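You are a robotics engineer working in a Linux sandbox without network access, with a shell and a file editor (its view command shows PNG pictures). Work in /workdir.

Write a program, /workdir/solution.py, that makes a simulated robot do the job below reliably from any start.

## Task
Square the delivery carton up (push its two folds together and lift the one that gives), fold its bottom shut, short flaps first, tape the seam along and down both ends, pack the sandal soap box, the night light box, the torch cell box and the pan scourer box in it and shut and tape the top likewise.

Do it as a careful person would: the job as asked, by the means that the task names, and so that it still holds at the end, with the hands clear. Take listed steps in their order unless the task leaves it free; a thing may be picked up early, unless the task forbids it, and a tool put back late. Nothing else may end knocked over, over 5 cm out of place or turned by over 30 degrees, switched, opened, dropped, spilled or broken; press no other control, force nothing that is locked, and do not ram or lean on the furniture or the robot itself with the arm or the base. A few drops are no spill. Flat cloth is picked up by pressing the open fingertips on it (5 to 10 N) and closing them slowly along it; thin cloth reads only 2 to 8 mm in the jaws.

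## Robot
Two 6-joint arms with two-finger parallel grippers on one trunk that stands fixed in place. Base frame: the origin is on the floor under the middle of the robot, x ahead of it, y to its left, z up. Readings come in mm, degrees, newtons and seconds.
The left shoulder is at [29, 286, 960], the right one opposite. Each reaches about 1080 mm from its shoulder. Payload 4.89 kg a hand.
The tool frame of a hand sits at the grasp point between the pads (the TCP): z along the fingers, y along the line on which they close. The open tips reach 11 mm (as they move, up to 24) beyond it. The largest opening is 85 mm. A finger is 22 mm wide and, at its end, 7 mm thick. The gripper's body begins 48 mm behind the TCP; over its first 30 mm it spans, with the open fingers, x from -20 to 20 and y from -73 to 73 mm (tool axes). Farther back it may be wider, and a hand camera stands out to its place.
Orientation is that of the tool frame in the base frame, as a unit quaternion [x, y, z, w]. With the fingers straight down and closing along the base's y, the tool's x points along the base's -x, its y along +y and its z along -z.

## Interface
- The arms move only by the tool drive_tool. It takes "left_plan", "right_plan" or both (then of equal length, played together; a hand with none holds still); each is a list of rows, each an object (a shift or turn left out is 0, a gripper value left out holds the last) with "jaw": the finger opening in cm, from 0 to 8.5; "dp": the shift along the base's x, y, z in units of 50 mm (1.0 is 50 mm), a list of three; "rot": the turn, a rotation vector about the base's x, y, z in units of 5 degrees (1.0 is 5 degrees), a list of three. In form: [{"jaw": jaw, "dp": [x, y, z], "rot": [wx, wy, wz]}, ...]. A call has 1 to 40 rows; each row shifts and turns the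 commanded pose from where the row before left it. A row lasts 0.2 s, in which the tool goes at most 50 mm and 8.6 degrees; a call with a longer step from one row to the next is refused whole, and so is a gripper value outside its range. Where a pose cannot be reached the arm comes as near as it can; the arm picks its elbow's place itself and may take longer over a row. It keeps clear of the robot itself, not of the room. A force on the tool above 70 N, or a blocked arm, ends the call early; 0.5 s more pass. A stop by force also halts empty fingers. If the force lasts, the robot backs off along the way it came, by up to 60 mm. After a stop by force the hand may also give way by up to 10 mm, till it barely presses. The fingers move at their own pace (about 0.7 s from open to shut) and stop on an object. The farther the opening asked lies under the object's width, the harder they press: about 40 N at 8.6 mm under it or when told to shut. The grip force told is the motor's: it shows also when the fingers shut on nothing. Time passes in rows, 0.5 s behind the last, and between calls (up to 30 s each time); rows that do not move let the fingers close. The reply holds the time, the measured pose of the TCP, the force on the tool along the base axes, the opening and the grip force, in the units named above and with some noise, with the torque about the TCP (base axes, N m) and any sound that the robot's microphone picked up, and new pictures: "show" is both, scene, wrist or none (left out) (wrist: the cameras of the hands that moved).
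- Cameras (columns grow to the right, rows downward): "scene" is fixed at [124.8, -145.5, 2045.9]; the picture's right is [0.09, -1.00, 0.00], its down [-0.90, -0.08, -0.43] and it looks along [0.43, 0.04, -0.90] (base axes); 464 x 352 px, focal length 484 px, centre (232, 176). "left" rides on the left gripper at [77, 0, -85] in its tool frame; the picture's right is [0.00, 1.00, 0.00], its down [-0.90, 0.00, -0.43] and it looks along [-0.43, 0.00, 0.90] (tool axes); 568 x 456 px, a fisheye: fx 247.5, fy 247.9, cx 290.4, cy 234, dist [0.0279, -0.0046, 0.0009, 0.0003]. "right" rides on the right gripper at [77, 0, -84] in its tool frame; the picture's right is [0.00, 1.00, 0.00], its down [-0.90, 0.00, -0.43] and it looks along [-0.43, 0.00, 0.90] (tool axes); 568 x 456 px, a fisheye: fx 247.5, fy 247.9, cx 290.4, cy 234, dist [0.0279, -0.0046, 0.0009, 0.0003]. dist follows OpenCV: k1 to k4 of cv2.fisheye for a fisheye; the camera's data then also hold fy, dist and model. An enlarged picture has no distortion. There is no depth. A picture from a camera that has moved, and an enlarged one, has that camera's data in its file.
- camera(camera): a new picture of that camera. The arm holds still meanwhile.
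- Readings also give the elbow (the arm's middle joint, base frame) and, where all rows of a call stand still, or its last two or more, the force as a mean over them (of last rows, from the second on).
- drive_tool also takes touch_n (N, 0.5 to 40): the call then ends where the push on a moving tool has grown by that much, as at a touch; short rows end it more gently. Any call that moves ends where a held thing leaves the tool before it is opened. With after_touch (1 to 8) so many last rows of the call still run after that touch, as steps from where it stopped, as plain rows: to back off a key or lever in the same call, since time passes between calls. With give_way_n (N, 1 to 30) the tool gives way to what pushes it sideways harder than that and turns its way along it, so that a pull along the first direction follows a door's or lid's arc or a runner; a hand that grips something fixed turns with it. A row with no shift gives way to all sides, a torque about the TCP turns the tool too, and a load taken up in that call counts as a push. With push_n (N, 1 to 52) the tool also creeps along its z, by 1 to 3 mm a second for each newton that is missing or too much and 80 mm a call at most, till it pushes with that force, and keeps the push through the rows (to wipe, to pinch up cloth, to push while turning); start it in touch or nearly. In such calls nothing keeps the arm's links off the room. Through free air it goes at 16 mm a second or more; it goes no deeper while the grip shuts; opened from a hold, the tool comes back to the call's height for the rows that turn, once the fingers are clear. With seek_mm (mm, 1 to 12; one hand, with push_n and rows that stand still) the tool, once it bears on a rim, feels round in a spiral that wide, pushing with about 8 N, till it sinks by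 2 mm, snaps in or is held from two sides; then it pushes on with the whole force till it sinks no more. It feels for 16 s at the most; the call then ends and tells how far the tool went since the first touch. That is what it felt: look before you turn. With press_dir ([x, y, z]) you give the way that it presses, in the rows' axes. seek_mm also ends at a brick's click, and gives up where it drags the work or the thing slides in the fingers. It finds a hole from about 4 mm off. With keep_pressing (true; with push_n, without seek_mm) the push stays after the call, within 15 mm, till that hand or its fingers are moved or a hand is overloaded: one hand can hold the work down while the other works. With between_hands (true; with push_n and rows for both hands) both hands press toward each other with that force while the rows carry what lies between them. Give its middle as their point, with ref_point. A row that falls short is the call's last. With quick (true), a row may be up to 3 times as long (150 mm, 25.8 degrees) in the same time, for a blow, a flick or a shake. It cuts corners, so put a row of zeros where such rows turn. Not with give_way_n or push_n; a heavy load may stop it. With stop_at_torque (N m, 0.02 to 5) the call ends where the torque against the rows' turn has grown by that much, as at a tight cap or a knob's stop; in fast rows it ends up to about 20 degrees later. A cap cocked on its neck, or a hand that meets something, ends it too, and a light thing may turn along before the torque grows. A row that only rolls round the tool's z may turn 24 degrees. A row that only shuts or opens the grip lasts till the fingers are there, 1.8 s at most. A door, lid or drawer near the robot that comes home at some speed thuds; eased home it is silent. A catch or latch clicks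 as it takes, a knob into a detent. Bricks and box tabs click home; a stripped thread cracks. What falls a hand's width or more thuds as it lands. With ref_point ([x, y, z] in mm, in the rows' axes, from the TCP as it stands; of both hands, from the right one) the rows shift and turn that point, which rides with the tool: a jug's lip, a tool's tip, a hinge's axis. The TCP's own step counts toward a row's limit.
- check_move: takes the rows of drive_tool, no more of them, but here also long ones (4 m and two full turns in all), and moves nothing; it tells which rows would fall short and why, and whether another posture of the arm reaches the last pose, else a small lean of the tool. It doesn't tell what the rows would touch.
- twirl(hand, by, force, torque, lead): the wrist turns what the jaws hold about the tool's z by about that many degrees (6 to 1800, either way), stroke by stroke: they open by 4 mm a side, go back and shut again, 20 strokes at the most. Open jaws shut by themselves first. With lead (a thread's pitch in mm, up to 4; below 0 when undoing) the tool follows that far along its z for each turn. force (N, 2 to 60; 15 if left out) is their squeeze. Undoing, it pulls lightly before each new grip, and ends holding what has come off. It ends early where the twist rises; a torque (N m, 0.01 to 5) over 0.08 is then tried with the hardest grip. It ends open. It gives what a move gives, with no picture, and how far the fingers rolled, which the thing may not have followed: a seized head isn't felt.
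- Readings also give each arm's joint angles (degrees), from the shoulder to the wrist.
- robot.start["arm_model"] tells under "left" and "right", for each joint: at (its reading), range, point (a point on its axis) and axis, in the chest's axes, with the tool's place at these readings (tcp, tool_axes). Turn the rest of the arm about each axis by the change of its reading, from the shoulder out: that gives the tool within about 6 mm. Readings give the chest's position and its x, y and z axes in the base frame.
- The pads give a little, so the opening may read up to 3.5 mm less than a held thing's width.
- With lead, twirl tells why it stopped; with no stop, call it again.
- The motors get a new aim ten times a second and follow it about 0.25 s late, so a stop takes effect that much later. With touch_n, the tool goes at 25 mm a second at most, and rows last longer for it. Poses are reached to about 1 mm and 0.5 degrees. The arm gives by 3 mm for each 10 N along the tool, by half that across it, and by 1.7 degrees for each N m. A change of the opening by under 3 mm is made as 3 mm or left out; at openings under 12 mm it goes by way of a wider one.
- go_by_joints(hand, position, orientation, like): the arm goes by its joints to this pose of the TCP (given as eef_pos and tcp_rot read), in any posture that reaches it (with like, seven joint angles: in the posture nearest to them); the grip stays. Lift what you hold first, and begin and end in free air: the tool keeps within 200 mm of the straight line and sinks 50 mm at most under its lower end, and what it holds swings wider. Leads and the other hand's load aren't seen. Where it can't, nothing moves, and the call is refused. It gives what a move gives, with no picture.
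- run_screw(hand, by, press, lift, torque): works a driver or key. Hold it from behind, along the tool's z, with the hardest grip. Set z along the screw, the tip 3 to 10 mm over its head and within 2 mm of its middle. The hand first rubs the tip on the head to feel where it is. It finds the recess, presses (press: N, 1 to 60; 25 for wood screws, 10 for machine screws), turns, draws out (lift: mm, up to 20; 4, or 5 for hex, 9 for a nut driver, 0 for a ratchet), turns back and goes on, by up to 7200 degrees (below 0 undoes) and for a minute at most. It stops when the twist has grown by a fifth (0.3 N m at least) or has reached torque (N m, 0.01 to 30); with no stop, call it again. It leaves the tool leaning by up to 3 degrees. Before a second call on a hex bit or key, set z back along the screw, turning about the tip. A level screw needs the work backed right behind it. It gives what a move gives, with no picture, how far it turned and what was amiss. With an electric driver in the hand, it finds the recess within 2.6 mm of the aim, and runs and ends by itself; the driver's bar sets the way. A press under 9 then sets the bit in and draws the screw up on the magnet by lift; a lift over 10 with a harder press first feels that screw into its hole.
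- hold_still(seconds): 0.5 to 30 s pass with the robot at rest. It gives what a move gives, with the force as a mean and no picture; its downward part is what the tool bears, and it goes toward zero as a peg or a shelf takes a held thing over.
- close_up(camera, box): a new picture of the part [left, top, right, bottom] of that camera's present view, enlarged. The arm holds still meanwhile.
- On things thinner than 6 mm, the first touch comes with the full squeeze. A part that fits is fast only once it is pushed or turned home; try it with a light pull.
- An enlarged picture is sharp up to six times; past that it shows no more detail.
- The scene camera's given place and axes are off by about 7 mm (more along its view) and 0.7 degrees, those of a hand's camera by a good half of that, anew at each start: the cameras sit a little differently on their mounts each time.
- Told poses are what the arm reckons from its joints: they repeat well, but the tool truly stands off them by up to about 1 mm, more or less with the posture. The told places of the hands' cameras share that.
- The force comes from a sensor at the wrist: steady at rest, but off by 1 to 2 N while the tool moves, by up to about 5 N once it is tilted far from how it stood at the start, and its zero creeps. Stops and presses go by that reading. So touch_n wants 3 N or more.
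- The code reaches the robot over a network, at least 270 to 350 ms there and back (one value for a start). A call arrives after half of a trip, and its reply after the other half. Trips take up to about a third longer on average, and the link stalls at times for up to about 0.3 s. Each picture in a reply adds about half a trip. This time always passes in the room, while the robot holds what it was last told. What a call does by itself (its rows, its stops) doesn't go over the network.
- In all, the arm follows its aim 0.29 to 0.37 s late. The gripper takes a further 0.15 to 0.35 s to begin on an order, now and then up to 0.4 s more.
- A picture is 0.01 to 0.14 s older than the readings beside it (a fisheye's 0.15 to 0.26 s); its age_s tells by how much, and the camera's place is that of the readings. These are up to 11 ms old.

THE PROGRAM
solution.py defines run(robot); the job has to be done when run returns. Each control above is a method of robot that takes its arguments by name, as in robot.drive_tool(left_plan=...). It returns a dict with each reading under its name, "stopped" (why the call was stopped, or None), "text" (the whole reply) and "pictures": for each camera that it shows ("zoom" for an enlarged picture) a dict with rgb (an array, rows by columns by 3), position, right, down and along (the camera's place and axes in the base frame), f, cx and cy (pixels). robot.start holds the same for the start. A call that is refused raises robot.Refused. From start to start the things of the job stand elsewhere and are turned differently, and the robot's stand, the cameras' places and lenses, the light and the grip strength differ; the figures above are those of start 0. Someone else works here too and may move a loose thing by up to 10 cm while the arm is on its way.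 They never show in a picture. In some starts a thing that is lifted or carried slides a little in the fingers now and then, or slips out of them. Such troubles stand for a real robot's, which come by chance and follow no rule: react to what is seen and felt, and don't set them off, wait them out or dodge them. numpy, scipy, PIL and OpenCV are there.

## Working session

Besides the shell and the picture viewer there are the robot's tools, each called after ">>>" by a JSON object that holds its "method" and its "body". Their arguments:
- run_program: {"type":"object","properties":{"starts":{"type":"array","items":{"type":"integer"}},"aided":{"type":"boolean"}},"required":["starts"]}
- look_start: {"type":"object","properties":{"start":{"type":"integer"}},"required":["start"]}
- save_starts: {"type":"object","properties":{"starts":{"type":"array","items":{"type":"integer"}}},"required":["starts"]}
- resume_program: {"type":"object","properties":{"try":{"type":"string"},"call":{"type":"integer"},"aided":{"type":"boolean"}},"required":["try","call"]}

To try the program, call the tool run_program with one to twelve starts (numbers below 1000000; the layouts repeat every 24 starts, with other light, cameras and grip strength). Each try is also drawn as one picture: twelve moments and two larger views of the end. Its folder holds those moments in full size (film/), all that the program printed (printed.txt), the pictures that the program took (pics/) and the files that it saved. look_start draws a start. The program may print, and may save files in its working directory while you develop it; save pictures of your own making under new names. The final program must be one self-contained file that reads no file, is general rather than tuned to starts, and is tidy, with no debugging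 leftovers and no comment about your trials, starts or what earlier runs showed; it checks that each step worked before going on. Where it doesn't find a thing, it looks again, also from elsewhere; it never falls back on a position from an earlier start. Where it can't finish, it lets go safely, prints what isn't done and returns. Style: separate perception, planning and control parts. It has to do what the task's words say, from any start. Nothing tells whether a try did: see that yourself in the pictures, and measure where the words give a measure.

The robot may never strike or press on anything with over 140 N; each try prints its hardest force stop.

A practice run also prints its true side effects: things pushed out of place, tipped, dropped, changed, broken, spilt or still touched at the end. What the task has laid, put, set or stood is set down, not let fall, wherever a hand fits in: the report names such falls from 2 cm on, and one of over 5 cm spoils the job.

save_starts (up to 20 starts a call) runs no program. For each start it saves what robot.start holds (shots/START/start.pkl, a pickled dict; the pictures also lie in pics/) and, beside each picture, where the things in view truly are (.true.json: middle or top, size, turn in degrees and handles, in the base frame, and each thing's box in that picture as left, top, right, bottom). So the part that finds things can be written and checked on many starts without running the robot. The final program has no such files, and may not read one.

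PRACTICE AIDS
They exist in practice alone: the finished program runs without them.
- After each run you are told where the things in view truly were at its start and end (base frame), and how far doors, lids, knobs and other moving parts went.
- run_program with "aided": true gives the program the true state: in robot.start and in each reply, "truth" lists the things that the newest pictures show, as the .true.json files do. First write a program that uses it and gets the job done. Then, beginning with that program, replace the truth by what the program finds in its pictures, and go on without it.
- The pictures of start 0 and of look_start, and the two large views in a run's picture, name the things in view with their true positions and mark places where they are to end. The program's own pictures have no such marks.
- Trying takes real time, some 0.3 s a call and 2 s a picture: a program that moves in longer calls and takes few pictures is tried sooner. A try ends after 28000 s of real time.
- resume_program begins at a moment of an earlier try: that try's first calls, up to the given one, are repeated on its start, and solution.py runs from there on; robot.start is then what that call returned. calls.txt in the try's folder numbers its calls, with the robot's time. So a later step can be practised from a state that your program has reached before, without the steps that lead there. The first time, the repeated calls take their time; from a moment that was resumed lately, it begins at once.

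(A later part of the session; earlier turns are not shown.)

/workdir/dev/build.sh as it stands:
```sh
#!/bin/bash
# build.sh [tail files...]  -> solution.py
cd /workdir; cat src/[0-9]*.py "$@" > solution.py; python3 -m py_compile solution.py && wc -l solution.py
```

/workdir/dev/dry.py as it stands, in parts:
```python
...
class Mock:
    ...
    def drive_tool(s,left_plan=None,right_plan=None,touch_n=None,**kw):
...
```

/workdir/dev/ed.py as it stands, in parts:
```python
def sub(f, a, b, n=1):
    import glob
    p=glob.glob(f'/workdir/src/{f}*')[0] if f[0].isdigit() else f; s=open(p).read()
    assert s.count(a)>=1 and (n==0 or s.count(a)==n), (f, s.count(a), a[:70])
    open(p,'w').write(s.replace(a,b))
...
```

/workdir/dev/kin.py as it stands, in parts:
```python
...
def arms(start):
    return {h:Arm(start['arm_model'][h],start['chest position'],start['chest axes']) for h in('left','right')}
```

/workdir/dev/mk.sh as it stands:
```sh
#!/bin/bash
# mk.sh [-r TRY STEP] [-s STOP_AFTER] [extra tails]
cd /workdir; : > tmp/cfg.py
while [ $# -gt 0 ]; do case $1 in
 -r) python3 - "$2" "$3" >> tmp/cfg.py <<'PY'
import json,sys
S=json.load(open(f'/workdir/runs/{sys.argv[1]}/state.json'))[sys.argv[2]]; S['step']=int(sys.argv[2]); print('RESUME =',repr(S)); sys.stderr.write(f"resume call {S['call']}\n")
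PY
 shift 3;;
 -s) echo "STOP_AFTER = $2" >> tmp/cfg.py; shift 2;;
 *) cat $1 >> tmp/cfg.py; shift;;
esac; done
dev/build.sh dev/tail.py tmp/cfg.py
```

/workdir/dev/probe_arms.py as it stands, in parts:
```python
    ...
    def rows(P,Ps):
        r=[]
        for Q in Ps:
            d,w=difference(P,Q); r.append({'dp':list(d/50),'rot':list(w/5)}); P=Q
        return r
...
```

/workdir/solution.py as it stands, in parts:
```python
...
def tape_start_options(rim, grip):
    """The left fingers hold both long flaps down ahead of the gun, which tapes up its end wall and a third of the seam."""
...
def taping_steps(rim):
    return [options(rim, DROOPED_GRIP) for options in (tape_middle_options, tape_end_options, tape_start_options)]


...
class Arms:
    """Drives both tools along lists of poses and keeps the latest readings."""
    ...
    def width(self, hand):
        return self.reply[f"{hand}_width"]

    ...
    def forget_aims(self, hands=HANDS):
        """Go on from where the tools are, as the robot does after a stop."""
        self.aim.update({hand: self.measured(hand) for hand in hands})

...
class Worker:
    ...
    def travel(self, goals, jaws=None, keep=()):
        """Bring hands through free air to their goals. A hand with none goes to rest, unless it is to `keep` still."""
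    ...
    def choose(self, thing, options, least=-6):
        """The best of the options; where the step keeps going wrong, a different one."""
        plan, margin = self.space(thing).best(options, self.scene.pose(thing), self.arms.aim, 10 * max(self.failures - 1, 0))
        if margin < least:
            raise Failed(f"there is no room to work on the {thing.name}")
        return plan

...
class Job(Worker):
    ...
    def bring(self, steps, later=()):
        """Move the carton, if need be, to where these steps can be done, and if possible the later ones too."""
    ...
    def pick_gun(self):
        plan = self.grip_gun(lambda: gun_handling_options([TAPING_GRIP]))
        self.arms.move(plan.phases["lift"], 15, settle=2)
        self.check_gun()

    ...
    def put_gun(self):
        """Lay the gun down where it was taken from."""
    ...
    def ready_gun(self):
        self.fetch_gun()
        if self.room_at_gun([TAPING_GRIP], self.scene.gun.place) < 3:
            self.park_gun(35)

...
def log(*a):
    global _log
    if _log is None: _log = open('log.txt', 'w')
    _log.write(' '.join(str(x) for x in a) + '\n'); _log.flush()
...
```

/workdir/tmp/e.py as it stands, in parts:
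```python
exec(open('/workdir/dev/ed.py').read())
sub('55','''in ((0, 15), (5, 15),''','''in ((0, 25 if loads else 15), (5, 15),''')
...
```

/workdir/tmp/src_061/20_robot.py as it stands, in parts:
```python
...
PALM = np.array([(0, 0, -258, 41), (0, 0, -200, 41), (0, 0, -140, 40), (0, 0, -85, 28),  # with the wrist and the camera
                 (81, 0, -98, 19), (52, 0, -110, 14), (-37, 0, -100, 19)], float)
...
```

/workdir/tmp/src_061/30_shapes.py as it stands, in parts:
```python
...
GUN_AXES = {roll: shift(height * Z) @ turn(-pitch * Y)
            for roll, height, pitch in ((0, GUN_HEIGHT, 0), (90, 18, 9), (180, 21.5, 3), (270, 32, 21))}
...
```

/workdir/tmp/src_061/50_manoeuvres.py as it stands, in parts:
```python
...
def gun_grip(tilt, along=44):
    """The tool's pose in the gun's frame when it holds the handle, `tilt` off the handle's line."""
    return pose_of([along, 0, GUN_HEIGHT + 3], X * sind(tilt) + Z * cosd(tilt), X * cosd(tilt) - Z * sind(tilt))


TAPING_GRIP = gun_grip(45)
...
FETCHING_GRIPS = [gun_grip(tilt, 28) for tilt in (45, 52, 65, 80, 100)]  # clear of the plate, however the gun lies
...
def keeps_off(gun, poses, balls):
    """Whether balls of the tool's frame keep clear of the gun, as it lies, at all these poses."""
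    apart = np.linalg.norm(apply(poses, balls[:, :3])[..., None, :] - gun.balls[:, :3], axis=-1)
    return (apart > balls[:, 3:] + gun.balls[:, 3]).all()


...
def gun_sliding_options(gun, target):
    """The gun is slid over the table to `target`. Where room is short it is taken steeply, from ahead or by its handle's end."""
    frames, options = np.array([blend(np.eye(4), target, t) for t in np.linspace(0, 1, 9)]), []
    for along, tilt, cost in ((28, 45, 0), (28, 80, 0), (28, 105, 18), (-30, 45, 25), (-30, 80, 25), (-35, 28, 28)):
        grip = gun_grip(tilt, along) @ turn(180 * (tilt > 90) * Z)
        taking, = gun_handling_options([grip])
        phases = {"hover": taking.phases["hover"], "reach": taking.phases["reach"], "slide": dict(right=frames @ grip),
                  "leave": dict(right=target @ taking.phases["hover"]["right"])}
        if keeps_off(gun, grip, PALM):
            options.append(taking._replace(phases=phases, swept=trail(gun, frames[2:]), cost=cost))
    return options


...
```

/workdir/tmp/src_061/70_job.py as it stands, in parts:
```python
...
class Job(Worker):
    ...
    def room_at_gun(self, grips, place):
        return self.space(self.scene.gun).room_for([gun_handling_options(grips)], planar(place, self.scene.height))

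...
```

```bash
cd /workdir; sed -n 619,770p src/70_job.py; grep -n "FETCHING_GRIPS" src/*.py dev/*.py; cat dev/falltest.py
```

```text
    def hold_down(self, plan, force, unloaded):
        """Press the left fingers on the carton, unless they still do."""
        if (self.arms.force("left") - unloaded)[2] < force / 2:
            self.arms.move(plan.phases["hold"], 10, settle=2)
            self.arms.press_down("left", force, unloaded)

    def lay_tape(self, unloaded_at_end):
        """Returns whether the roller kept pressing, and the tape stayed whole, all the way."""
        arms, carton, track = self.arms, self.scene.carton, roller_track(self.rim)
        grip = self.held["right"].grip
        self.approach(carton, lambda: tape_start_options(self.rim, grip))
        grip = self.check_gun()
        plan = self.choose(carton, tape_start_options(self.rim, grip))
        frame = self.scene.pose(carton)
        self.hold_down(plan, 22, arms.force("left"))
        arms.move(plan.phases["ready"], 15, settle=4)
        roller = Roller(arms, frame, grip, (arms.force("right"), unloaded_at_end))
        arms.sounds = ""
        roller.roll(track["press"])
        forces = [roller.roll(track[leg]) for leg in ("up", "onto", "near third")]
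        arms.move(plan.phases["let go"], 15)
        self.assume_flaps(90, 90)
        self.travel({}, keep=["right"])
        forces += [roller.roll(track[leg]) for leg in ("middle third", "far third")]

        plan = self.choose(carton, tape_end_options(self.rim, grip), -15)
        self.travel(dict(left=plan.phases["hover"]["left"][0]), plan.jaws, keep=["right"])
        roller.steady = functools.partial(self.hold_down, plan, 25, arms.force("left"))
        roller.steady()
        roller.roll(track["over"], 4)
        forces.append(roller.roll(track["half down"], 4))
        whole, arms.sounds = "snap" not in arms.sounds, ""
        forces.append(roller.roll(track["down"], 4))
        for tip in CUT_TIPS:
            if "snap" not in arms.sounds:
                roller.roll(track["cut", tip], correct=False)
        arms.nudge(6, right=-25 * frame[:3, 0])
        arms.move(plan.phases["away"], 15)
        arms.move(plan.phases["let go"], 15)
        return whole and min(forces) > 4

    # ---- packing ----
    def picking_hands(self, box):
        margins = {hand: self.space(box).best(picking_options(box.goods, hand), self.scene.pose(box))[1] for hand in HANDS}
        return [hand for hand in HANDS if margins[hand] > min(5, max(margins.values()) - 3)]

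    def packing_steps(self, boxes):
        placing = [placing_options(box.goods, self.picking_hands(box)) for box in boxes if box.place is not None]
        return placing + [pushing_options(box.goods) for box in boxes if box.material is TORCH_CELLS]

    def pack(self, box):
        self.bring(self.packing_steps([box]), self.packing_steps(self.scene.boxes))
        if box.place is not None:
            self.place_box(box, self.pick_box(box))
        if box.material is TORCH_CELLS:
            self.push_box(box)
        self.inspect(self.scene.carton)

    def pick_box(self, box):
        """Returns the hand that took it."""
        arms, goods = self.arms, box.goods
        hand, = self.choose(self.scene.carton, placing_options(goods, self.picking_hands(box))).jaws
        plan = self.approach(box, lambda: picking_options(goods, hand))
        if arms.move(plan.phases["reach"], 10, touch=8):
            raise Failed(f"the fingers met something by the {box.name}")
        arms.set_jaws(**{hand: goods.size[1] - 5})
        if not arms.grips(hand):
            arms.set_jaws(**plan.jaws)
            raise Failed(f"the fingers missed the {box.name}")
        self.take(hand, box, box_grip(goods))
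        arms.move(plan.phases["lift"], 15)
        return hand

    def place_box(self, box, hand):
        arms = self.arms
        plan = self.approach(self.scene.carton, lambda: placing_options(box.goods, [hand]))
        self.check_hold(hand)
        if arms.move(plan.phases["enter"], 12, touch=6):
            raise Failed(f"the {box.name} does not go in")
        arms.move(plan.phases["lower"], 3, touch=4)
        if arms.aim[hand][2, 3] - plan.phases["lower"][hand][-1, 2, 3] > 17 and not self.failures:
            raise Failed(f"the {box.name} does not go all the way down")
        box.place = None
        self.release(hand, plan.jaws[hand])
        arms.move(plan.phases["leave"], 20)

    def push_box(self, box):
        plan = self.approach(self.scene.carton, lambda: pushing_options(box.goods))
        if not self.arms.move(plan.phases["enter"], 12, touch=6):
            self.arms.move(plan.phases["push"], 4, touch=8)
            self.arms.move(plan.phases["leave"], 20)
        elif self.failures < TRIES - 1:
            raise Failed(f"the {box.name} is not where it was put")
        else:
            self.arms.move(plan.phases["hover"], 20)

    # ---- when a step goes wrong ----
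    def put_back(self):
        """Return what the hands hold to where it was taken from."""
        for hand, hold in list(self.held.items()):
            if hold.thing is self.scene.gun and hand == "right":
                self.put_gun()
            else:
                self.travel({hand: shift(120 * Z) @ self.scene.pose(hold.thing) @ hold.grip})
                self.set_down(hand)

    def set_down(self, hand):
        """Lower what a hand holds until it rests on something, and let go."""
        arms = self.arms
        arms.nudge(5, touch=5, **{hand: Z * (self.scene.height - arms.aim[hand][2, 3])})
        self.release(hand, min(arms.width(hand) + 18, 85))
        arms.nudge(20, **{hand: 100 * Z})

    def attempt(self, name, step):
        """Do a step, beginning anew with empty hands where it goes wrong. Returns whether it is done."""
        self.failures = 0
        for tries in range(2 * TRIES):
            try:
                if tries:
                    self.note_fall()
                    self.back_off()
                    self.put_back()
                if self.fallen:
                    self.seek_fallen()
                step()
                return True
            except self.troubles as trouble:
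                print(f"Could not {name}: {trouble}")
                self.failures += not isinstance(trouble, Slipped)
            if self.failures == TRIES:
                break
        return False

    def give_up(self):
        """Leave all things set down and the hands clear, as far as that can be done."""
        for step in (self.note_fall, self.back_off, self.put_back, lambda: [self.set_down(hand) for hand in list(self.held)],
                     self.return_gun, lambda: self.travel({})):
            with contextlib.suppress(*self.troubles):
                step()


def run(robot):
    job = Job(robot)
    steps = job.steps()
    for done, (name, step) in enumerate(steps):
        if not job.attempt(name, step):
            job.give_up()
            print("Not done:", "; ".join(name for name, _ in steps[done:]))
            return
    print("The carton is packed and taped.")
src/50_manoeuvres.py:230:FETCHING_GRIPS = [gun_grip(tilt, 28) for tilt in (45, 52, 65, 80, 100)]  # clear of the plate, however the gun lies
src/70_job.py:481:        fit_for_rest = [grip for grip in FETCHING_GRIPS if self.room_at_gun([grip], rest) > 0] or [TAPING_GRIP]
src/70_job.py:483:            grips = [grip for grip in FETCHING_GRIPS if keeps_off(gun, grip, PALM)] if gun.roll else fit_for_rest
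# falltest.py SEED N : random falls of the gun, offline
exec(open('/workdir/dev/rv.py').read())
gun_in_hand=lambda v,t,g:g
Scene.glance=lambda *a:False
def trial(run,step,place,roll,carton=None):
    job,m=mockjob(run,step); sc=job.scene; g=sc.gun; acts=[]; t0=time.time()
    job.bring(taping_steps(job.rim)); job.travel({})
    if carton is not None: sc.carton.place=np.array(carton)
    job.reserved['rest']=g.place; g.lie(roll); sp=job.space(g)
    if callable(place):
        for _ in range(500):
            p=place(job.reserved['rest']); pts=apply(planar(p,740),np.vstack(g.bulk))
            if sc.room_on_table(pts).min()>-10 and sp.others.gap(apply(planar(p,740),g.balls[:,:3]),g.balls[:,3]*.8)>0: break
        place=p
    g.place=np.array(place,float)
    for n in ('slide_gun','spin_gun','carry','rake_gun'):
        def w(*a,_n=n,_o=getattr(job,n),**k):
            r=_o(*a,**k); acts.append(_n[:5]); return r
        setattr(job,n,w)
    def seek():
        a=job.arms.aim['right']; g.place=g.place+110*unit(-a[:3,2]*(X+Y)); job.fallen=None; job.travel({})
    job.seek_fallen=seek
    try: job.fetch_gun(); res='ok'
    except (Failed,ValueError) as e: res='FAIL '+str(e)
    print(run[-2:],step,np.round(place).astype(int).tolist(),roll,acts,res,'%.0fs'%(time.time()-t0),flush=True)
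    return res=='ok',top(sc,f'{run[-2:]} {roll}',.25)
if sys.argv[0].endswith('falltest.py'):
    seed,n=map(int,sys.argv[1:3]); R=[]
    if seed==0:
        for a in (('048_start27',5,[292.7,-326.5,94.6],0,[435,-128,-12.]),('048_start32',5,[1052.3,-522.9,172],180),('048_start59',5,[1098.4,-528,137.6],270),('048_start33',5,[937.1,-597.4,123.3],270),
                  ('048_start43',5,[1059.5,-526,170.5],180),('047_start59',14,[1059,-614,114],90),('047_start51',14,[463,-708,125],180)): R.append(trial(*a))
    rnd=np.random.default_rng(seed); runs=[os.path.basename(r) for r in sorted(glob.glob('/workdir/runs/04[78]_*')) if '"14"' in open(r+'/state.json').read()]
    for k in range(n):
        R.append(trial(runs[rnd.integers(len(runs))],int(rnd.choice([5,14])),lambda r:r+np.r_[rnd.normal([60,20],140),rnd.uniform(-180,180)],int(rnd.choice([0,0,180,180,90,270]))))
    print(sum(r[0] for r in R),'of',len(R)); bad=[r[1] for r in R if not r[0]]
    if bad: show(bad[:12],4)
```

```bash
cd /workdir; python3 - <<'E'
exec(open('/workdir/dev/ed.py').read())
sub('50','''FETCHING_GRIPS = [gun_grip(tilt, 28) for tilt in (45, 52, 65, 80, 100)]  # clear of the plate, however the gun lies
''','''

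def behind_plate(roll):
    """How far along the handle the fingers clear the gun's plate, which overhangs more the higher the nose lies."""
    return 28 - 30 * GUN_AXES[roll][2, 0]


def fetching_grips(along):
    return [gun_grip(tilt, along) for tilt in (45, 52, 65, 80, 100)]
''')
sub('50','''    for along, tilt, cost in ((28, 45, 0), (28, 80, 0), (28, 105, 18), (-30, 45, 25), (-30, 80, 25), (-35, 28, 28)):
''','''    neck = behind_plate(gun.roll)
    for along, tilt, cost in ((neck, 45, 0), (neck, 80, 0), (neck, 105, 18), (-30, 45, 25), (-30, 80, 25), (-35, 28, 28)):
''')
sub('70','''        fit_for_rest = [grip for grip in FETCHING_GRIPS if self.room_at_gun([grip], rest) > 0] or [TAPING_GRIP]
        for tries in range(5):
            grips = [grip for grip in FETCHING_GRIPS if keeps_off(gun, grip, PALM)] if gun.roll else fit_for_rest
''','''        fit_for_rest = [grip for grip in fetching_grips(behind_plate(0)) if self.room_at_gun([grip], rest) > 0] or [TAPING_GRIP]
        for tries in range(5):
            along = behind_plate(gun.roll) - 5 * (self.failures > 0)
            grips = [grip for grip in fetching_grips(along) if keeps_off(gun, grip, PALM)] if gun.roll else fit_for_rest
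''')
E
cat dev/tail.py; sed -n 340,362p src/50_manoeuvres.py
```

```text
# ---------------- DEV TAIL ----------------
import json, time, traceback, pickle
np.set_printoptions(precision=1, suppress=True, linewidth=220)
RESUME = None
STOP_AFTER = None
_print = print
_log = None
def log(*a):
    global _log
    if _log is None: _log = open('log.txt', 'w')
    _log.write(' '.join(str(x) for x in a) + '\n'); _log.flush()
def print(*a):
    log('PRINT', *a); _print(*[str(x)[:160] for x in a])
class Proxy:
    def __init__(s, r):
        s.r, s.start, s.Refused, s.n, s.t, s.truth = r, r.start, r.Refused, (RESUME or {}).get('call', 0), 0, {}
    def __getattr__(s, name):
        def call(**kw):
            st = [f.name for f in traceback.extract_stack()[:-1]]
            where = [f for f in traceback.extract_stack()[:-1] if f.name not in ('move', '_drive', 'nudge', 'glide', 'picture', 'look', '<listcomp>', 'set_jaws', 'wait', 'roll', 'press_down')][-1]
            try: rep = getattr(s.r, name)(**kw)
            except s.Refused as e:
                log('  REFUSED', name, e); raise
            s.n += 1
            for t in rep.get('truth') or []: s.truth[t['name']] = t
            if name in ('camera', 'close_up'):
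                log(f'  {s.n} cam {kw["camera"]}'); return rep
            s.t = rep['time_s']
            hands = [h for h in HANDS if f'{h}_plan' in kw] or HANDS
            n = len(kw.get('left_plan') or kw.get('right_plan') or [])
            heard = re.findall(r'heard:.*', rep['text']) + re.findall(r'.*leant.*', rep['text'])
            log(f'  {s.n} t{s.t:.0f} {where.name}:{where.lineno} r{n}', *[f"{h[0].upper()}{np.array(rep[h + '_eef_pos'])} F{np.array(rep[h + '_ft_force'])} w{rep[h + '_width']:.0f}/{rep[h + '_finger_force']:.0f}" for h in hands], *heard, (rep['stopped'] or '')[:70], *re.findall(r'out of reach.*', rep['text']))
            if heard or rep['stopped']: open('texts.txt', 'a').write(f'--- {s.n} {[k for k in rep if not k.startswith(HANDS)]}\n{rep["text"]}\n')
            return rep
        return call
TN = {'carton': 'delivery carton', 'tape gun': 'red tape gun', 'tray': 'picking tray', 'leaflet': 'carton leaflet'}
def _truth(name):
    t = ROBOT.truth.get(TN.get(name, name))
    if t is None: return ''
    return 'TRUE %s' % np.array([*(t['handles'][0] if name == 'tape gun' else t.get('centre', t.get('top'))), t['yaw']])
def _wrap(cls, name, after):
    old = getattr(cls, name)
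    def new(self, *a, **k):
        r = old(self, *a, **k); after(self, r, *a); return r
    setattr(cls, name, new)
_wrap(Scene, '_locate', lambda s, r, th, v: log(f'    locate {th.name} {r[0].values} share {r[0].share:.2f} moved {r[1]:.1f} spread {r[0].spread}', _truth(th.name)))
_wrap(Scene, 'confirm', lambda s, r, th, v: log(f'    confirm {r} {th.place} {th.form}'))
_wrap(Scene, 'discover', lambda s, r, th, *a: log(f'    discover {th.name} {r} {th.place}', _truth(th.name)))
_wrap(Scene, 'correct_height', lambda s, r, *a: log(f'    height {s.height:.1f}', *[f'\n      {t.name} {t.place} {_truth(t.name)}' for t in s.things()]))
_wrap(Worker, 'find_place', lambda s, r, th, *a: log(f'    place for {th.name} {r}'))
_wrap(Roller, '_drive', lambda s, r, leg, *a: log(f'      roller at {leg[0][-1]} lean {leg[2][-1, 0]:.0f} want {leg[3][-1, 0]} felt {r[0]:.1f} offset {s.offset}'))
_gih = gun_in_hand
def gun_in_hand(views, tool, grip):
    g = _gih(views, tool, grip)
    log('    in hand gun', None if g is None else difference(grip, g))
    t = ROBOT.truth.get('red tape gun')
    if t and g is not None: log('      handle seen', (tool @ np.linalg.inv(g) @ [0, 0, GUN_HEIGHT, 1])[:3], 'true', t['handles'][0])
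    return g
_wrap(Scene, 'rediscover', lambda s, r, th, *a: log(f'    rediscover {th.name} {r} {th.place}', th.roll, getattr(th, 'goods', ''), _truth(th.name)))
_wrap(Scene, 'glance', lambda s, r, things, *a: r and log('    GLANCE', *[f'{t.name} {t.place} {_truth(t.name)}' for t in things]))
def _kind(c):
    sh = c.parts[0][1]
    return 'tube' if sh is tube_shape else 'standing' if callable(sh) else 'flat' if len(sh) == 8 else 'lying'
def _state(job):
    sc = job.scene; L = lambda v: None if v is None else np.asarray(v).tolist()
    return dict(order=2, call=ROBOT.n, height=sc.height, table=L(sc.table.place), kind=_kind(sc.carton),
                things=[[L(t.place), L(t.form), L(t.play)] for t in (sc.carton, sc.gun, sc.tray, sc.leaflet, *sc.boxes)],
                cams={k: [L(c.mount), L(c.table_hue)] for k, c in job.cameras.items()}, jaw=job.arms.jaw, aim={h: L(a) for h, a in job.arms.aim.items()},
                reserved={k: L(v) for k, v in job.reserved.items()}, home=L(job.gun_home),
                attrs={k: v for k, v in vars(job).items() if isinstance(v, (int, float, str, bool))})
def _table(t):
    if len(t) == 3: return np.array(t)
    P, half = map(np.array, t)
    if half[0] > half[1]: P, half = P @ turn(-90 * Z), half[::-1]
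    return place_of(P @ shift((min(half[0], 700 - half[0]) - 350) * X))
def _restore(job, S):
    sc = job.scene; sc.height = S['height']; sc.table.place = _table(S['table']); vars(job).update(S['attrs'])
    sc.carton.parts = [('card', {'tube': tube_shape, 'standing': functools.partial(standing_shape, job.rim), 'flat': tube_shape(FLAT), 'lying': lying_shape(1)}[S['kind']])]
    if 'order' not in S: S['things'][5:7] = S['things'][6:4:-1]
    for t, (p, f, pl) in zip((sc.carton, sc.gun, sc.tray, sc.leaflet, *sc.boxes), S['things']):
        t.place, t.form, t.play = None if p is None else np.array(p), np.array(f), np.array(pl)
    for k, (m, h) in S['cams'].items(): job.cameras[k].mount, job.cameras[k].table_hue = np.array(m), np.array(h)
    job.gun_home = None if S.get('home') is None else np.array(S['home'])
    job.arms.jaw.update(S['jaw']); job.reserved = {k: np.array(v) for k, v in S['reserved'].items()}
class Done(Exception): pass
_steps = Job.steps
def _dev_steps(job):
    states, out = {}, []
    if RESUME: _restore(job, RESUME)
    def wrapped(k, name, step):
        def go():
            states.setdefault(k, _state(job)); json.dump(states, open('state.json', 'w'))
            if STOP_AFTER is not None and k > STOP_AFTER: raise Done
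            log(f'== {k} {name} (call {ROBOT.n}, t {ROBOT.t:.0f})')
            step()
        return go
    return [(n, wrapped(k, n, s)) for k, (n, s) in enumerate(_steps(job))][RESUME['step'] if RESUME else 0:]
Job.steps = _dev_steps
_run = run
def run(robot):
    global ROBOT
    ROBOT = Proxy(robot)
    try: _run(ROBOT)
    except Done: log('STOPPED')
    except Exception: log(traceback.format_exc()); _print('CRASH', traceback.format_exc()[-300:])
    """Tool poses that hold the roller `stand_off` away from a leg of its track."""
    centres = leg.points + leg.normals * (ROLLER_RADIUS + stand_off)
    return pose_of(centres, leaning(leg.leans, X), -Y) @ shift(-GUN_ROLLER) @ grip


def tape_start_options(rim, grip):
    """The left fingers hold both long flaps down ahead of the gun, which tapes up its end wall and a third of the seam."""
    track, options = roller_track(rim), []
    start = gun_poses(track["press"], grip, 30)[:1]
    for ahead, lean, camera in itertools.product((75, 95), (20, 35), (1, -1)):
        def straddle(heights):
            point = -ahead * X + Z * (rim + CARD / 2 + 11 * sind(lean) + column(heights))
            return fingertip(point, leaning(lean, X), camera * X, 85)
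        options.append(Manoeuvre({"hover": dict(left=straddle(110), right=moved(start, [10, 0, 70])),
                                  "hold": dict(left=straddle([45, 0])), "ready": dict(right=start),
                                  "roll": dict(right=np.vstack([gun_poses(track[leg], grip) for leg in ("press", "onto", "near third")])),
                                  "let go": dict(left=moved(straddle(0), [0, 0, 25], [-50, 0, 110]))},
                                 dict(left=85, right=22), dict(right=load_of(GUN_BALLS, grip))))
    return options


def tape_middle_options(rim, grip):
    """The gun runs on alone."""
```

```bash
cd /workdir; cat dev/slips.py; python3 dev/slips.py 2>&1 | tail -30
```

```text
import glob,re,sys
for r in sorted(glob.glob('/workdir/runs/0[3-9]*')):
    try: L=open(r+'/log.txt').read().split('\n')
    except: continue
    g=None
    for i,l in enumerate(L):
        if re.search(r'(grip_gun|pick_box|hand_over):\d+ r3',l): g=l
        if 'PRINT' in l and 'slipped out' in l and 'INJECTED' not in L[i-1]:
            p=[x for x in L[:i] if re.match(r'\s+\d+ t\d+',x)][-1]
            hand='R' if 'right hand' in l or 'tape' in l else 'L'
            m=re.search(hand+r'\[([^\]]*)\]',p); m0=re.search(hand+r'\[([^\]]*)\]',g or '')
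            re_=[x for x in L[i:i+40] if 'rediscover' in x]
            print(r[-11:], l[16:36], p.split()[2], 'dt',int(p.split()[1][1:])-int(g.split()[1][1:]) if g else '', m0 and m0[1], '->', m and m[1], re.findall(r'row \d+',p), re_[-1].split('TRUE')[-1] if re_ else '')
048_start29 pack the pan scourer pick_box:2299 dt 5 854.3  99.6 817.3 -> 854.3  99.6 817.3 []  [ 778.  -32.  759. -131.]
048_start29 pack the pan scourer travel:1721 dt 5 853.8  99.3 783.6 -> 766.3 -15.7 981.5 ['row 10']  [ 778.  -32.  759. -131.]
048_start32 tape the bottom: wha travel:1721 dt 34  704.9 -542.8  772.4 ->  710.8 -255.  1134.6 []  [1053. -522.  761.  173.]
048_start33 tape the bottom: wha lay_tape:2243 dt 50 1009.  -486.7  771.8 ->  719.3 -315.5 1063.2 []  [ 937. -596.  772.  123.]
048_start35 tape the bottom: wha lay_tape:2265 dt 137  862.4 -546.8  772.1 ->  558.8  -24.4 1040.3 [] 
048_start37 tape the bottom: wha pick_gun:2083 dt 8  389.7 -617.9  772.9 ->  389.4 -618.1  882.  []  [ 336. -668.  758.   38.]
048_start37 pack the sandal soap pick_box:2299 dt 2 506.6 199.3 777.  -> 506.5 199.1 824.8 ['row 5']  [502. 200. 760. 172.]
048_start37 pack the night light pick_box:2299 dt 5 498.3 120.9 814.9 -> 498.3 120.9 814.9 []  [495. 122. 762. 166.]
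048_start40 tape the bottom: wha travel:1721 dt 79 1016.9 -479.4  771.9 ->  770.3 -273.6 1126.8 [] 
048_start40 pack the sandal soap travel:1721 dt 12 735.8  -1.4 775.9 ->  729.2 -182.9  975.2 []  [ 726. -189.  763.   31.]
048_start43 tape the bottom: wha travel:1721 dt 31 1060.2 -425.8  772.6 ->  865.8 -344.6 1207.8 []  [1058. -518.  761.  172.]
048_start46 tape the bottom: wha travel:1721 dt 27  897.4 -541.2  772.6 ->  841.2 -129.9 1257.1 []  [ 879. -187.  769.   61.]
048_start51 tape the bottom: wha travel:1721 dt 9  420.1 -568.2  773.3 ->  436.5 -570.  1136.1 ['row 22']  [ 654. -643.  769.  169.]
048_start51 tape the bottom: wha travel:1721 dt 13  421.  -568.9  773.1 ->  437.4 -589.4  974.1 []  [ 353. -831.  757.  123.]
048_start51 pack the night light travel:1721 dt 12 387.6 203.3 781.9 -> 497.9 -92.5 984.5 []  [ 490. -123.  767.    0.]
048_start59 tape the bottom: wha lay_tape:2243 dt 45  861.3 -546.1  772.7 ->  846.3 -283.4 1071.1 []  [1099. -528.  772.  138.]
049_start27 tape the bottom: wha travel:1755 dt 133  422.  -564.6  772.2 ->  471.2 -437.5 1168.8 []  [ 696. -690.  761.  175.]
049_start32 tape the bottom: wha travel:1755 dt 73  704.7 -542.   772.1 ->  600.5 -158.2 1126.  [] 
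049_start33 tape the bottom: wha lay_tape:2324 dt 108 1008.7 -486.3  771.4 ->  460.1    2.6 1039.7 [] 
049_start35 tape the bottom: wha travel:1755 dt 130  862.5 -547.   772.1 ->  556.8  -17.6 1170.3 []  [ 545.   -3. 1209.  -44.]
049_start43 tape the bottom: wha lay_tape:2302 dt 39 1060.3 -426.7  772.4 ->  868.6 -326.9 1064.4 []  [1191. -515.  772.  141.]
049_start46 tape the bottom: wha lay_tape:2302 dt 40  897.3 -541.   772.  ->  879.2 -217.2 1064.  []  [1068. -471.  772.   99.]
049_start59 tape the bottom: wha travel:1755 dt 7  861.5 -546.1  773.  ->  909.2 -484.5  997.9 ['row 8']  [ 945. -601.  769.   30.]
049_start59 tape the bottom: wha travel:1755 dt 20  865.1 -545.3  772.9 ->  875.9 -290.9 1137.8 []  [1182. -407.  769.  136.]
052_start79 tape the top: what t travel:1756 dt 136  451.3 -596.3  772.8 ->  470.  -609.4 1000.5 ['row 36']     rediscover tape gun True [ 404.9 -794.6   99.4] 180  
052_start83 pack the night light pick_box:2361 dt 2 794.7 158.3 783.1 -> 784.2 155.3 857.8 ['row 7']     rediscover night light box True [802.3 158.5 112.9] 0 Goods(name='night light box', size=(118, 42, 36), hue=(0.44, -0.46)) 
060_start87 tape the top: what t travel:1760 dt 136  412.4 -616.1  771.6 ->  439.6 -581.3 1114.2 ['row 28']     rediscover tape gun False [ 558.  -816.   147.3] 0  
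060_start90 pack the sandal soap pick_box:2373 dt 2 830.3 120.4 776.2 -> 830.  120.7 839.6 ['row 6']     rediscover sandal soap box True [830.3 129.8  89.8] 0 Goods(name='sandal soap box', size=(85, 52, 32), hue=(0.27, 0.55)) 
060_start95 tape the top: what t travel:1760 dt 8  466.4 -639.9  772.7 ->  565.  -588.2  951.6 ['row 18']     rediscover tape gun True [ 703.  -756.6   77.5] 90  
61_start116 tape the top: what t travel:1786 dt 10  422.8 -679.2  772.5 ->  486.  -622.   965.2 ['row 27']     rediscover tape gun True [ 697.6 -543.3  155.8] 270  
```

```bash
cd /workdir; cat > dev/drops3.py <<'E'
# fault injection: several drops of the gun in travel, each followed by its recovery
DROP = {'at': None}
_drv = Arms._drive
def _drive(self, rows, touch):
    if DROP['at'] is not None and 'right' in rows and 'right' in self.carrying:
        n = len(rows['right'])
        if DROP['at'] >= n: DROP['at'] -= n
        else:
            r = DROP['at']; DROP['at'] = None; w = self.width('right') + 8
            part = {h: p[:r + 4] for h, p in rows.items()}
            part['right'] = [dict(row, jaw=w / 10) if k >= r else row for k, row in enumerate(part['right'])]
            _drv(self, part, None); log('    INJECTED DROP', r, n)
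            for j in (w, 0): self.reply = self.robot.drive_tool(right_plan=[{'jaw': j / 10}] * 2)
            self.forget_aims()
            return f'stopped in row {r + 1} (right hand): the held thing left the tool'
    return _drv(self, rows, touch)
Arms._drive = _drive
_steps0 = _steps
def _steps(job):
    rnd = np.random.default_rng(int(abs(sum(ROBOT.start['chest position']) + job.arms.aim['left'][0, 3]) * 1000))
    def dropping():
        done = []
        def step():
            job.ready_gun()
            if done: return
            job.bring(taping_steps(job.rim)); job.travel({}); job.pick_gun()
            plan = job.choose(job.scene.carton, tape_start_options(job.rim, job.held['right'].grip))
            done.append(1); back = rnd.random() < 0.3
            if not back: DROP['at'] = int(rnd.integers(8, 36))
            job.travel({h: p[0] for h, p in plan.phases['hover'].items()}, plan.jaws)
            DROP['at'] = int(rnd.integers(8, 30))
            job.put_gun()
        return step
    S = _steps0(job)
    return S[:5] + [(f'drop {k}', dropping()) for k in range(DROPS)]
DROPS = 3
E
dev/mk.sh dev/drops3.py; python3 -c "import ast;ast.parse(open('solution.py').read())"; for r in runs/052_* runs/060_*; do echo -n "$r "; grep -m1 -A3 "  height" $r/log.txt | grep -E "tape gun" ; done
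```

```text
2631 solution.py
runs/052_start72       tape gun [ 922.5 -616.5   54.2]  
runs/052_start73       tape gun [ 412.7 -658.4   25.2]  
runs/052_start74       tape gun [ 562.3 -380.8   10. ]  
runs/052_start75       tape gun [ 346.1 -508.5    4.6]  
runs/052_start76       tape gun [ 811.2 -591.5   42.5]  
runs/052_start77       tape gun [ 570.7 -531.    16.8]  
runs/052_start78       tape gun [ 553.9 -611.5   16.4]  
runs/052_start79       tape gun [ 409.1 -617.3   24.6]  
runs/052_start80       tape gun [ 662.1 -548.3    7.7]  
runs/052_start81       tape gun [ 975.6 -513.1   37.6]  
runs/052_start82       tape gun [ 339.  -578.8  354.5]  
runs/052_start83       tape gun [ 824.  -569.3   31.7]  
runs/060_start84 runs/060_start85       tape gun [ 346.4 -630.5   17.1]  
runs/060_start86       tape gun [ 543.9 -662.7   10.8]  
runs/060_start87       tape gun [ 347.9 -538.1   10.6]  
runs/060_start88       tape gun [ 985.6 -510.3   47.1]  
runs/060_start89       tape gun [ 370.4 -632.5  344.8]  
runs/060_start90       tape gun [ 774.1 -613.4   23.7]  
runs/060_start91       tape gun [1029.  -456.9   46.2]  
runs/060_start92       tape gun [ 374.  -666.2   -4.1]  
runs/060_start93       tape gun [ 400.8 -606.     3. ]  
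runs/060_start94       tape gun [ 855.9 -555.    21.1]  
runs/060_start95       tape gun [ 417.5 -640.     4.2]  
```

>>> {"method": "run_program", "body": {"starts": [72,73,74,75,76,77,79,80,81,83,92,95]}}

```text
start 72: the program ran to its end; ended at 604 s after 176 calls; force stops 0; side effects: none; picture: runs/062_start72/film.png
truly, at the start (base frame, mm): delivery carton middle [710.0, -222.0, 742.0], turned -40.0 degrees; sandal soap box middle [697.0, 136.0, 760.0], turned 84.0 degrees; delivery carton inside top [681.0, -256.0, 818.0], turned -40.0 degrees; night light box middle [619.0, 140.0, 762.0], turned 79.0 degrees; torch cell box middle [543.0, 160.0, 758.0], turned 83.0 degrees; pan scourer box middle [465.0, 165.0, 763.0], turned 78.0 degrees; picking tray middle [581.0, 150.0, 747.0], turned 81.0 degrees; delivery carton left bottom flap middle [628.0, -264.0, 748.0], turned to 0.0 degrees (shut 90.0, open 0.0); delivery carton front bottom flap middle [653.0, -289.0, 742.0], turned to 0.0 degrees (shut 90.0, open 0.0); delivery carton left wall middle [683.0, -199.0, 748.0], turned to 2.0 degrees (shut 90.0, open 0.0); delivery carton back bottom flap middle [767.0, -386.0, 751.0], turned to 0.0 degrees (shut 90.0, open 0.0); delivery carton left top flap middle [738.0, -134.0, 748.0], turned to 0.0 degrees (shut 90.0, open 0.0); delivery carton back wall middle [824.0, -319.0, 751.0], turned to 178.0 degrees (shut 90.0, open 0.0); delivery carton front top flap middle [768.0, -154.0, 742.0], turned to 0.0 degrees (shut 90.0, open 0.0); carton leaflet middle [993.0, -66.0, 873.0], turned -56.0 degrees; delivery carton back top flap middle [882.0, -251.0, 751.0], turned to 0.0 degrees (shut 90.0, open 0.0)
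truly, at the end (base frame, mm): delivery carton middle [612.0, -282.0, 866.0], turned -40.0 degrees; sandal soap box middle [697.0, 136.0, 760.0], turned 84.0 degrees; delivery carton inside top [661.0, -223.0, 911.0], turned -40.0 degrees; night light box middle [619.0, 140.0, 762.0], turned 79.0 degrees; torch cell box middle [543.0, 160.0, 758.0], turned 83.0 degrees; pan scourer box middle [465.0, 165.0, 763.0], turned 78.0 degrees; delivery carton front bottom flap middle [631.0, -259.0, 940.0], turned to 52.8 degrees (shut 90.0, open 0.0)
truly, parts that move: delivery carton left bottom flap turns from 90 (shut) to 0 (open) degrees: 0 at the start, 0 to 147.6 on the way, 89.3 at the end; delivery carton front bottom flap turns from 90 (shut) to 0 (open) degrees: 0 at the start, 0 to 90.3 on the way, 52.8 at the end; delivery carton left wall turns from 90 (shut) to 0 (open) degrees: 2 at the start, 2 to 135 on the way, 90.3 at the end; delivery carton back bottom flap turns from 90 (shut) to 0 (open) degrees: 0 at the start, 0 to 90.3 on the way, 52.8 at the end; delivery carton left top flap turns from 90 (shut) to 0 (open) degrees: 0 at the start, 0 to 0 on the way, -0 at the end; delivery carton back wall turns from 90 (shut) to 0 (open) degrees: 178 at the start, 45 to 178 on the way, 89.7 at the end; delivery carton front top flap turns from 90 (shut) to 0 (open) degrees: 0 at the start, -0.2 to 0.6 on the way, -0.2 at the end; delivery carton back top flap turns from 90 (shut) to 0 (open) degrees: 0 at the start, -0.1 to 1.6 on the way, 1.5 at the end
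Could not drop 0: what the right hand held has slipped out
Could not drop 0: the fingers missed the tape gun's handle
Could not drop 1: the fingers met something by the tape gun
Could not drop 1: the fingers met something by the tape gun
Could not drop 1: the fingers met something by the tape gun
Could not drop 1: the fingers met something by the tape gun
Not done: drop 1; drop 2

start 73: the program ran to its end; ended at 797 s after 253 calls; force stops 0; side effects: none; picture: runs/062_start73/film.png
truly, at the start (base frame, mm): delivery carton middle [514.0, -161.0, 742.0], turned -90.0 degrees; sandal soap box middle [696.0, 161.0, 760.0], turned 111.0 degrees; delivery carton inside top [469.0, -161.0, 818.0], turned -90.0 degrees; night light box middle [624.0, 129.0, 762.0], turned 106.0 degrees; torch cell box middle [547.0, 112.0, 758.0], turned 110.0 degrees; pan scourer box middle [476.0, 80.0, 763.0], turned 105.0 degrees; delivery carton back top flap middle [602.0, -311.0, 751.0], turned to 0.0 degrees (shut 90.0, open 0.0); picking tray middle [586.0, 121.0, 747.0], turned 108.0 degrees; delivery carton back wall middle [514.0, -311.0, 751.0], turned to 178.0 degrees (shut 90.0, open 0.0); carton leaflet middle [856.0, -277.0, 873.0], turned -94.0 degrees; delivery carton front top flap middle [603.0, -161.0, 742.0], turned to 0.0 degrees (shut 90.0, open 0.0); delivery carton back bottom flap middle [425.0, -311.0, 751.0], turned to 0.0 degrees (shut 90.0, open 0.0); delivery carton left top flap middle [599.0, -126.0, 748.0], turned to 0.0 degrees (shut 90.0, open 0.0); delivery carton left wall middle [514.0, -126.0, 748.0], turned to 2.0 degrees (shut 90.0, open 0.0); delivery carton front bottom flap middle [425.0, -161.0, 742.0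], turned to 0.0 degrees (shut 90.0, open 0.0); red tape gun middle [490.0, -603.0, 769.0], turned 25.0 degrees
truly, at the end (base frame, mm): delivery carton middle [414.0, -169.0, 866.0], turned -57.0 degrees; sandal soap box middle [696.0, 161.0, 760.0], turned 111.0 degrees; delivery carton inside top [479.0, -127.0, 911.0], turned -57.0 degrees; night light box middle [624.0, 129.0, 762.0], turned 106.0 degrees; torch cell box middle [547.0, 113.0, 758.0], turned 110.0 degrees; pan scourer box middle [476.0, 80.0, 763.0], turned 105.0 degrees; red tape gun middle [644.0, -509.0, 827.0], turned 80.0 degrees
truly, parts that move: delivery carton back top flap turns from 90 (shut) to 0 (open) degrees: 0 at the start, 0 to 1.4 on the way, 1.4 at the end; delivery carton back wall turns from 90 (shut) to 0 (open) degrees: 178 at the start, 45 to 178 on the way, 92.6 at the end; delivery carton front top flap turns from 90 (shut) to 0 (open) degrees: 0 at the start, 0 to 0.8 on the way, 0.3 at the end; delivery carton back bottom flap turns from 90 (shut) to 0 (open) degrees: 0 at the start, 0 to 90.3 on the way, 52.8 at the end; delivery carton left top flap turns from 90 (shut) to 0 (open) degrees: 0 at the start, 0 to 0.4 on the way, 0.4 at the end; delivery carton left wall turns from 90 (shut) to 0 (open) degrees: 2 at the start, 2 to 135 on the way, 87.4 at the end; delivery carton front bottom flap turns from 90 (shut) to 0 (open) degrees: 0 at the start, 0 to 90.3 on the way, 52.9 at the end; delivery carton left bottom flap turns from 90 (shut) to 0 (open) degrees: 0 at the start, 0 to 145.5 on the way, 88.9 at the end
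Could not drop 0: what the right hand held has slipped out
Could not drop 1: what the right hand held has slipped out
Could not drop 1: the tape gun has fallen out of sight
Could not drop 1: the tape gun has fallen out of sight
Could not drop 1: the tape gun has fallen out of sight
Could not drop 1: the tape gun has fallen out of sight
Not done: drop 1; drop 2

start 74: the program ran to its end; ended at 685 s after 206 calls; force stops 0; side effects: none; picture: runs/062_start74/film.png
truly, at the start (base frame, mm): delivery carton middle [484.0, 43.0, 742.0], turned -80.0 degrees; sandal soap box middle [308.0, 364.0, 760.0], turned -92.0 degrees; delivery carton inside top [440.0, 35.0, 818.0], turned -80.0 degrees; night light box middle [386.0, 365.0, 762.0], turned -97.0 degrees; torch cell box middle [463.0, 350.0, 758.0], turned -93.0 degrees; pan scourer box middle [541.0, 351.0, 763.0], turned -98.0 degrees; delivery carton front top flap middle [571.0, 58.0, 742.0], turned to 0.0 degrees (shut 90.0, open 0.0); delivery carton left top flap middle [562.0, 92.0, 748.0], turned to 0.0 degrees (shut 90.0, open 0.0); delivery carton back top flap middle [597.0, -90.0, 751.0], turned to 0.0 degrees (shut 90.0, open 0.0); delivery carton left wall middle [478.0, 77.0, 748.0], turned to 2.0 degrees (shut 90.0, open 0.0); delivery carton back wall middle [509.0, -105.0, 751.0], turned to 178.0 degrees (shut 90.0, open 0.0); picking tray middle [425.0, 358.0, 747.0], turned -95.0 degrees; delivery carton front bottom flap middle [396.0, 27.0, 742.0], turned to 0.0 degrees (shut 90.0, open 0.0); delivery carton left bottom flap middle [394.0, 63.0, 748.0], turned to 0.0 degrees (shut 90.0, open 0.0); delivery carton back bottom flap middle [422.0, -120.0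, 751.0], turned to 0.0 degrees (shut 90.0, open 0.0); carton leaflet middle [826.0, 93.0, 873.0], turned -69.0 degrees
truly, at the end (base frame, mm): delivery carton middle [473.0, -162.0, 866.0], turned -40.0 degrees; sandal soap box middle [308.0, 364.0, 760.0], turned -92.0 degrees; delivery carton inside top [522.0, -104.0, 911.0], turned -40.0 degrees; night light box middle [386.0, 365.0, 762.0], turned -97.0 degrees; torch cell box middle [463.0, 350.0, 758.0], turned -93.0 degrees; pan scourer box middle [541.0, 351.0, 763.0], turned -98.0 degrees; red tape gun middle [734.0, -346.0, 769.0], turned 8.0 degrees; delivery carton right wall middle [607.0, -175.0, 866.0], turned to 90.9 degrees (shut 90.0, open 0.0); delivery carton right top flap middle [607.0, -175.0, 782.0], turned to -0.0 degrees (shut 90.0, open 0.0); delivery carton right bottom flap middle [577.0, -151.0, 913.0], turned to 89.6 degrees (shut 90.0, open 0.0); delivery carton front top flap middle [473.0, -162.0, 778.0], turned to 0.6 degrees (shut 90.0, open 0.0); delivery carton front bottom flap middle [492.0, -139.0, 940.0], turned to 52.9 degrees (shut 90.0, open 0.0); delivery carton back bottom flap middle [550.0, -66.0, 940.0], turned to 52.9 degrees (shut 90.0, open 0.0); delivery carton back wall middle [570.0, -43.0, 866.0], turned to 89.1 degrees (shut 90.0, open 0.0); delivery carton back top flap middle [570.0, -43.0, 778.0], turned to 0.5 degrees (shut 90.0, open 0.0); delivery carton left bottom flap middle [465.0, -55.0, 910.0], turned to 94.2 degrees (shut 90.0, open 0.0)
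truly, parts that move: delivery carton front top flap turns from 90 (shut) to 0 (open) degrees: 0 at the start, 0 to 0.6 on the way, 0.6 at the end; delivery carton left top flap turns from 90 (shut) to 0 (open) degrees: 0 at the start, 0 to 0 on the way, -0 at the end; delivery carton back top flap turns from 90 (shut) to 0 (open) degrees: 0 at the start, 0 to 0.5 on the way, 0.5 at the end; delivery carton left wall turns from 90 (shut) to 0 (open) degrees: 2 at the start, 2 to 135 on the way, 90.9 at the end; delivery carton back wall turns from 90 (shut) to 0 (open) degrees: 178 at the start, 45 to 178 on the way, 89.1 at the end; delivery carton front bottom flap turns from 90 (shut) to 0 (open) degrees: 0 at the start, 0 to 90.3 on the way, 52.9 at the end; delivery carton left bottom flap turns from 90 (shut) to 0 (open) degrees: 0 at the start, 0 to 155.3 on the way, 94.2 at the end; delivery carton back bottom flap turns from 90 (shut) to 0 (open) degrees: 0 at the start, 0 to 90.3 on the way, 52.9 at the end
Could not drop 0: what the right hand held has slipped out
Could not drop 1: what the right hand held has slipped out
Could not drop 1: what the right hand held has slipped out
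Could not drop 2: what the right hand held has slipped out
The carton is packed and taped.

start 75: the program ran to its end; ended at 510 s after 138 calls; force stops 0; side effects: none; picture: runs/062_start75/film.png
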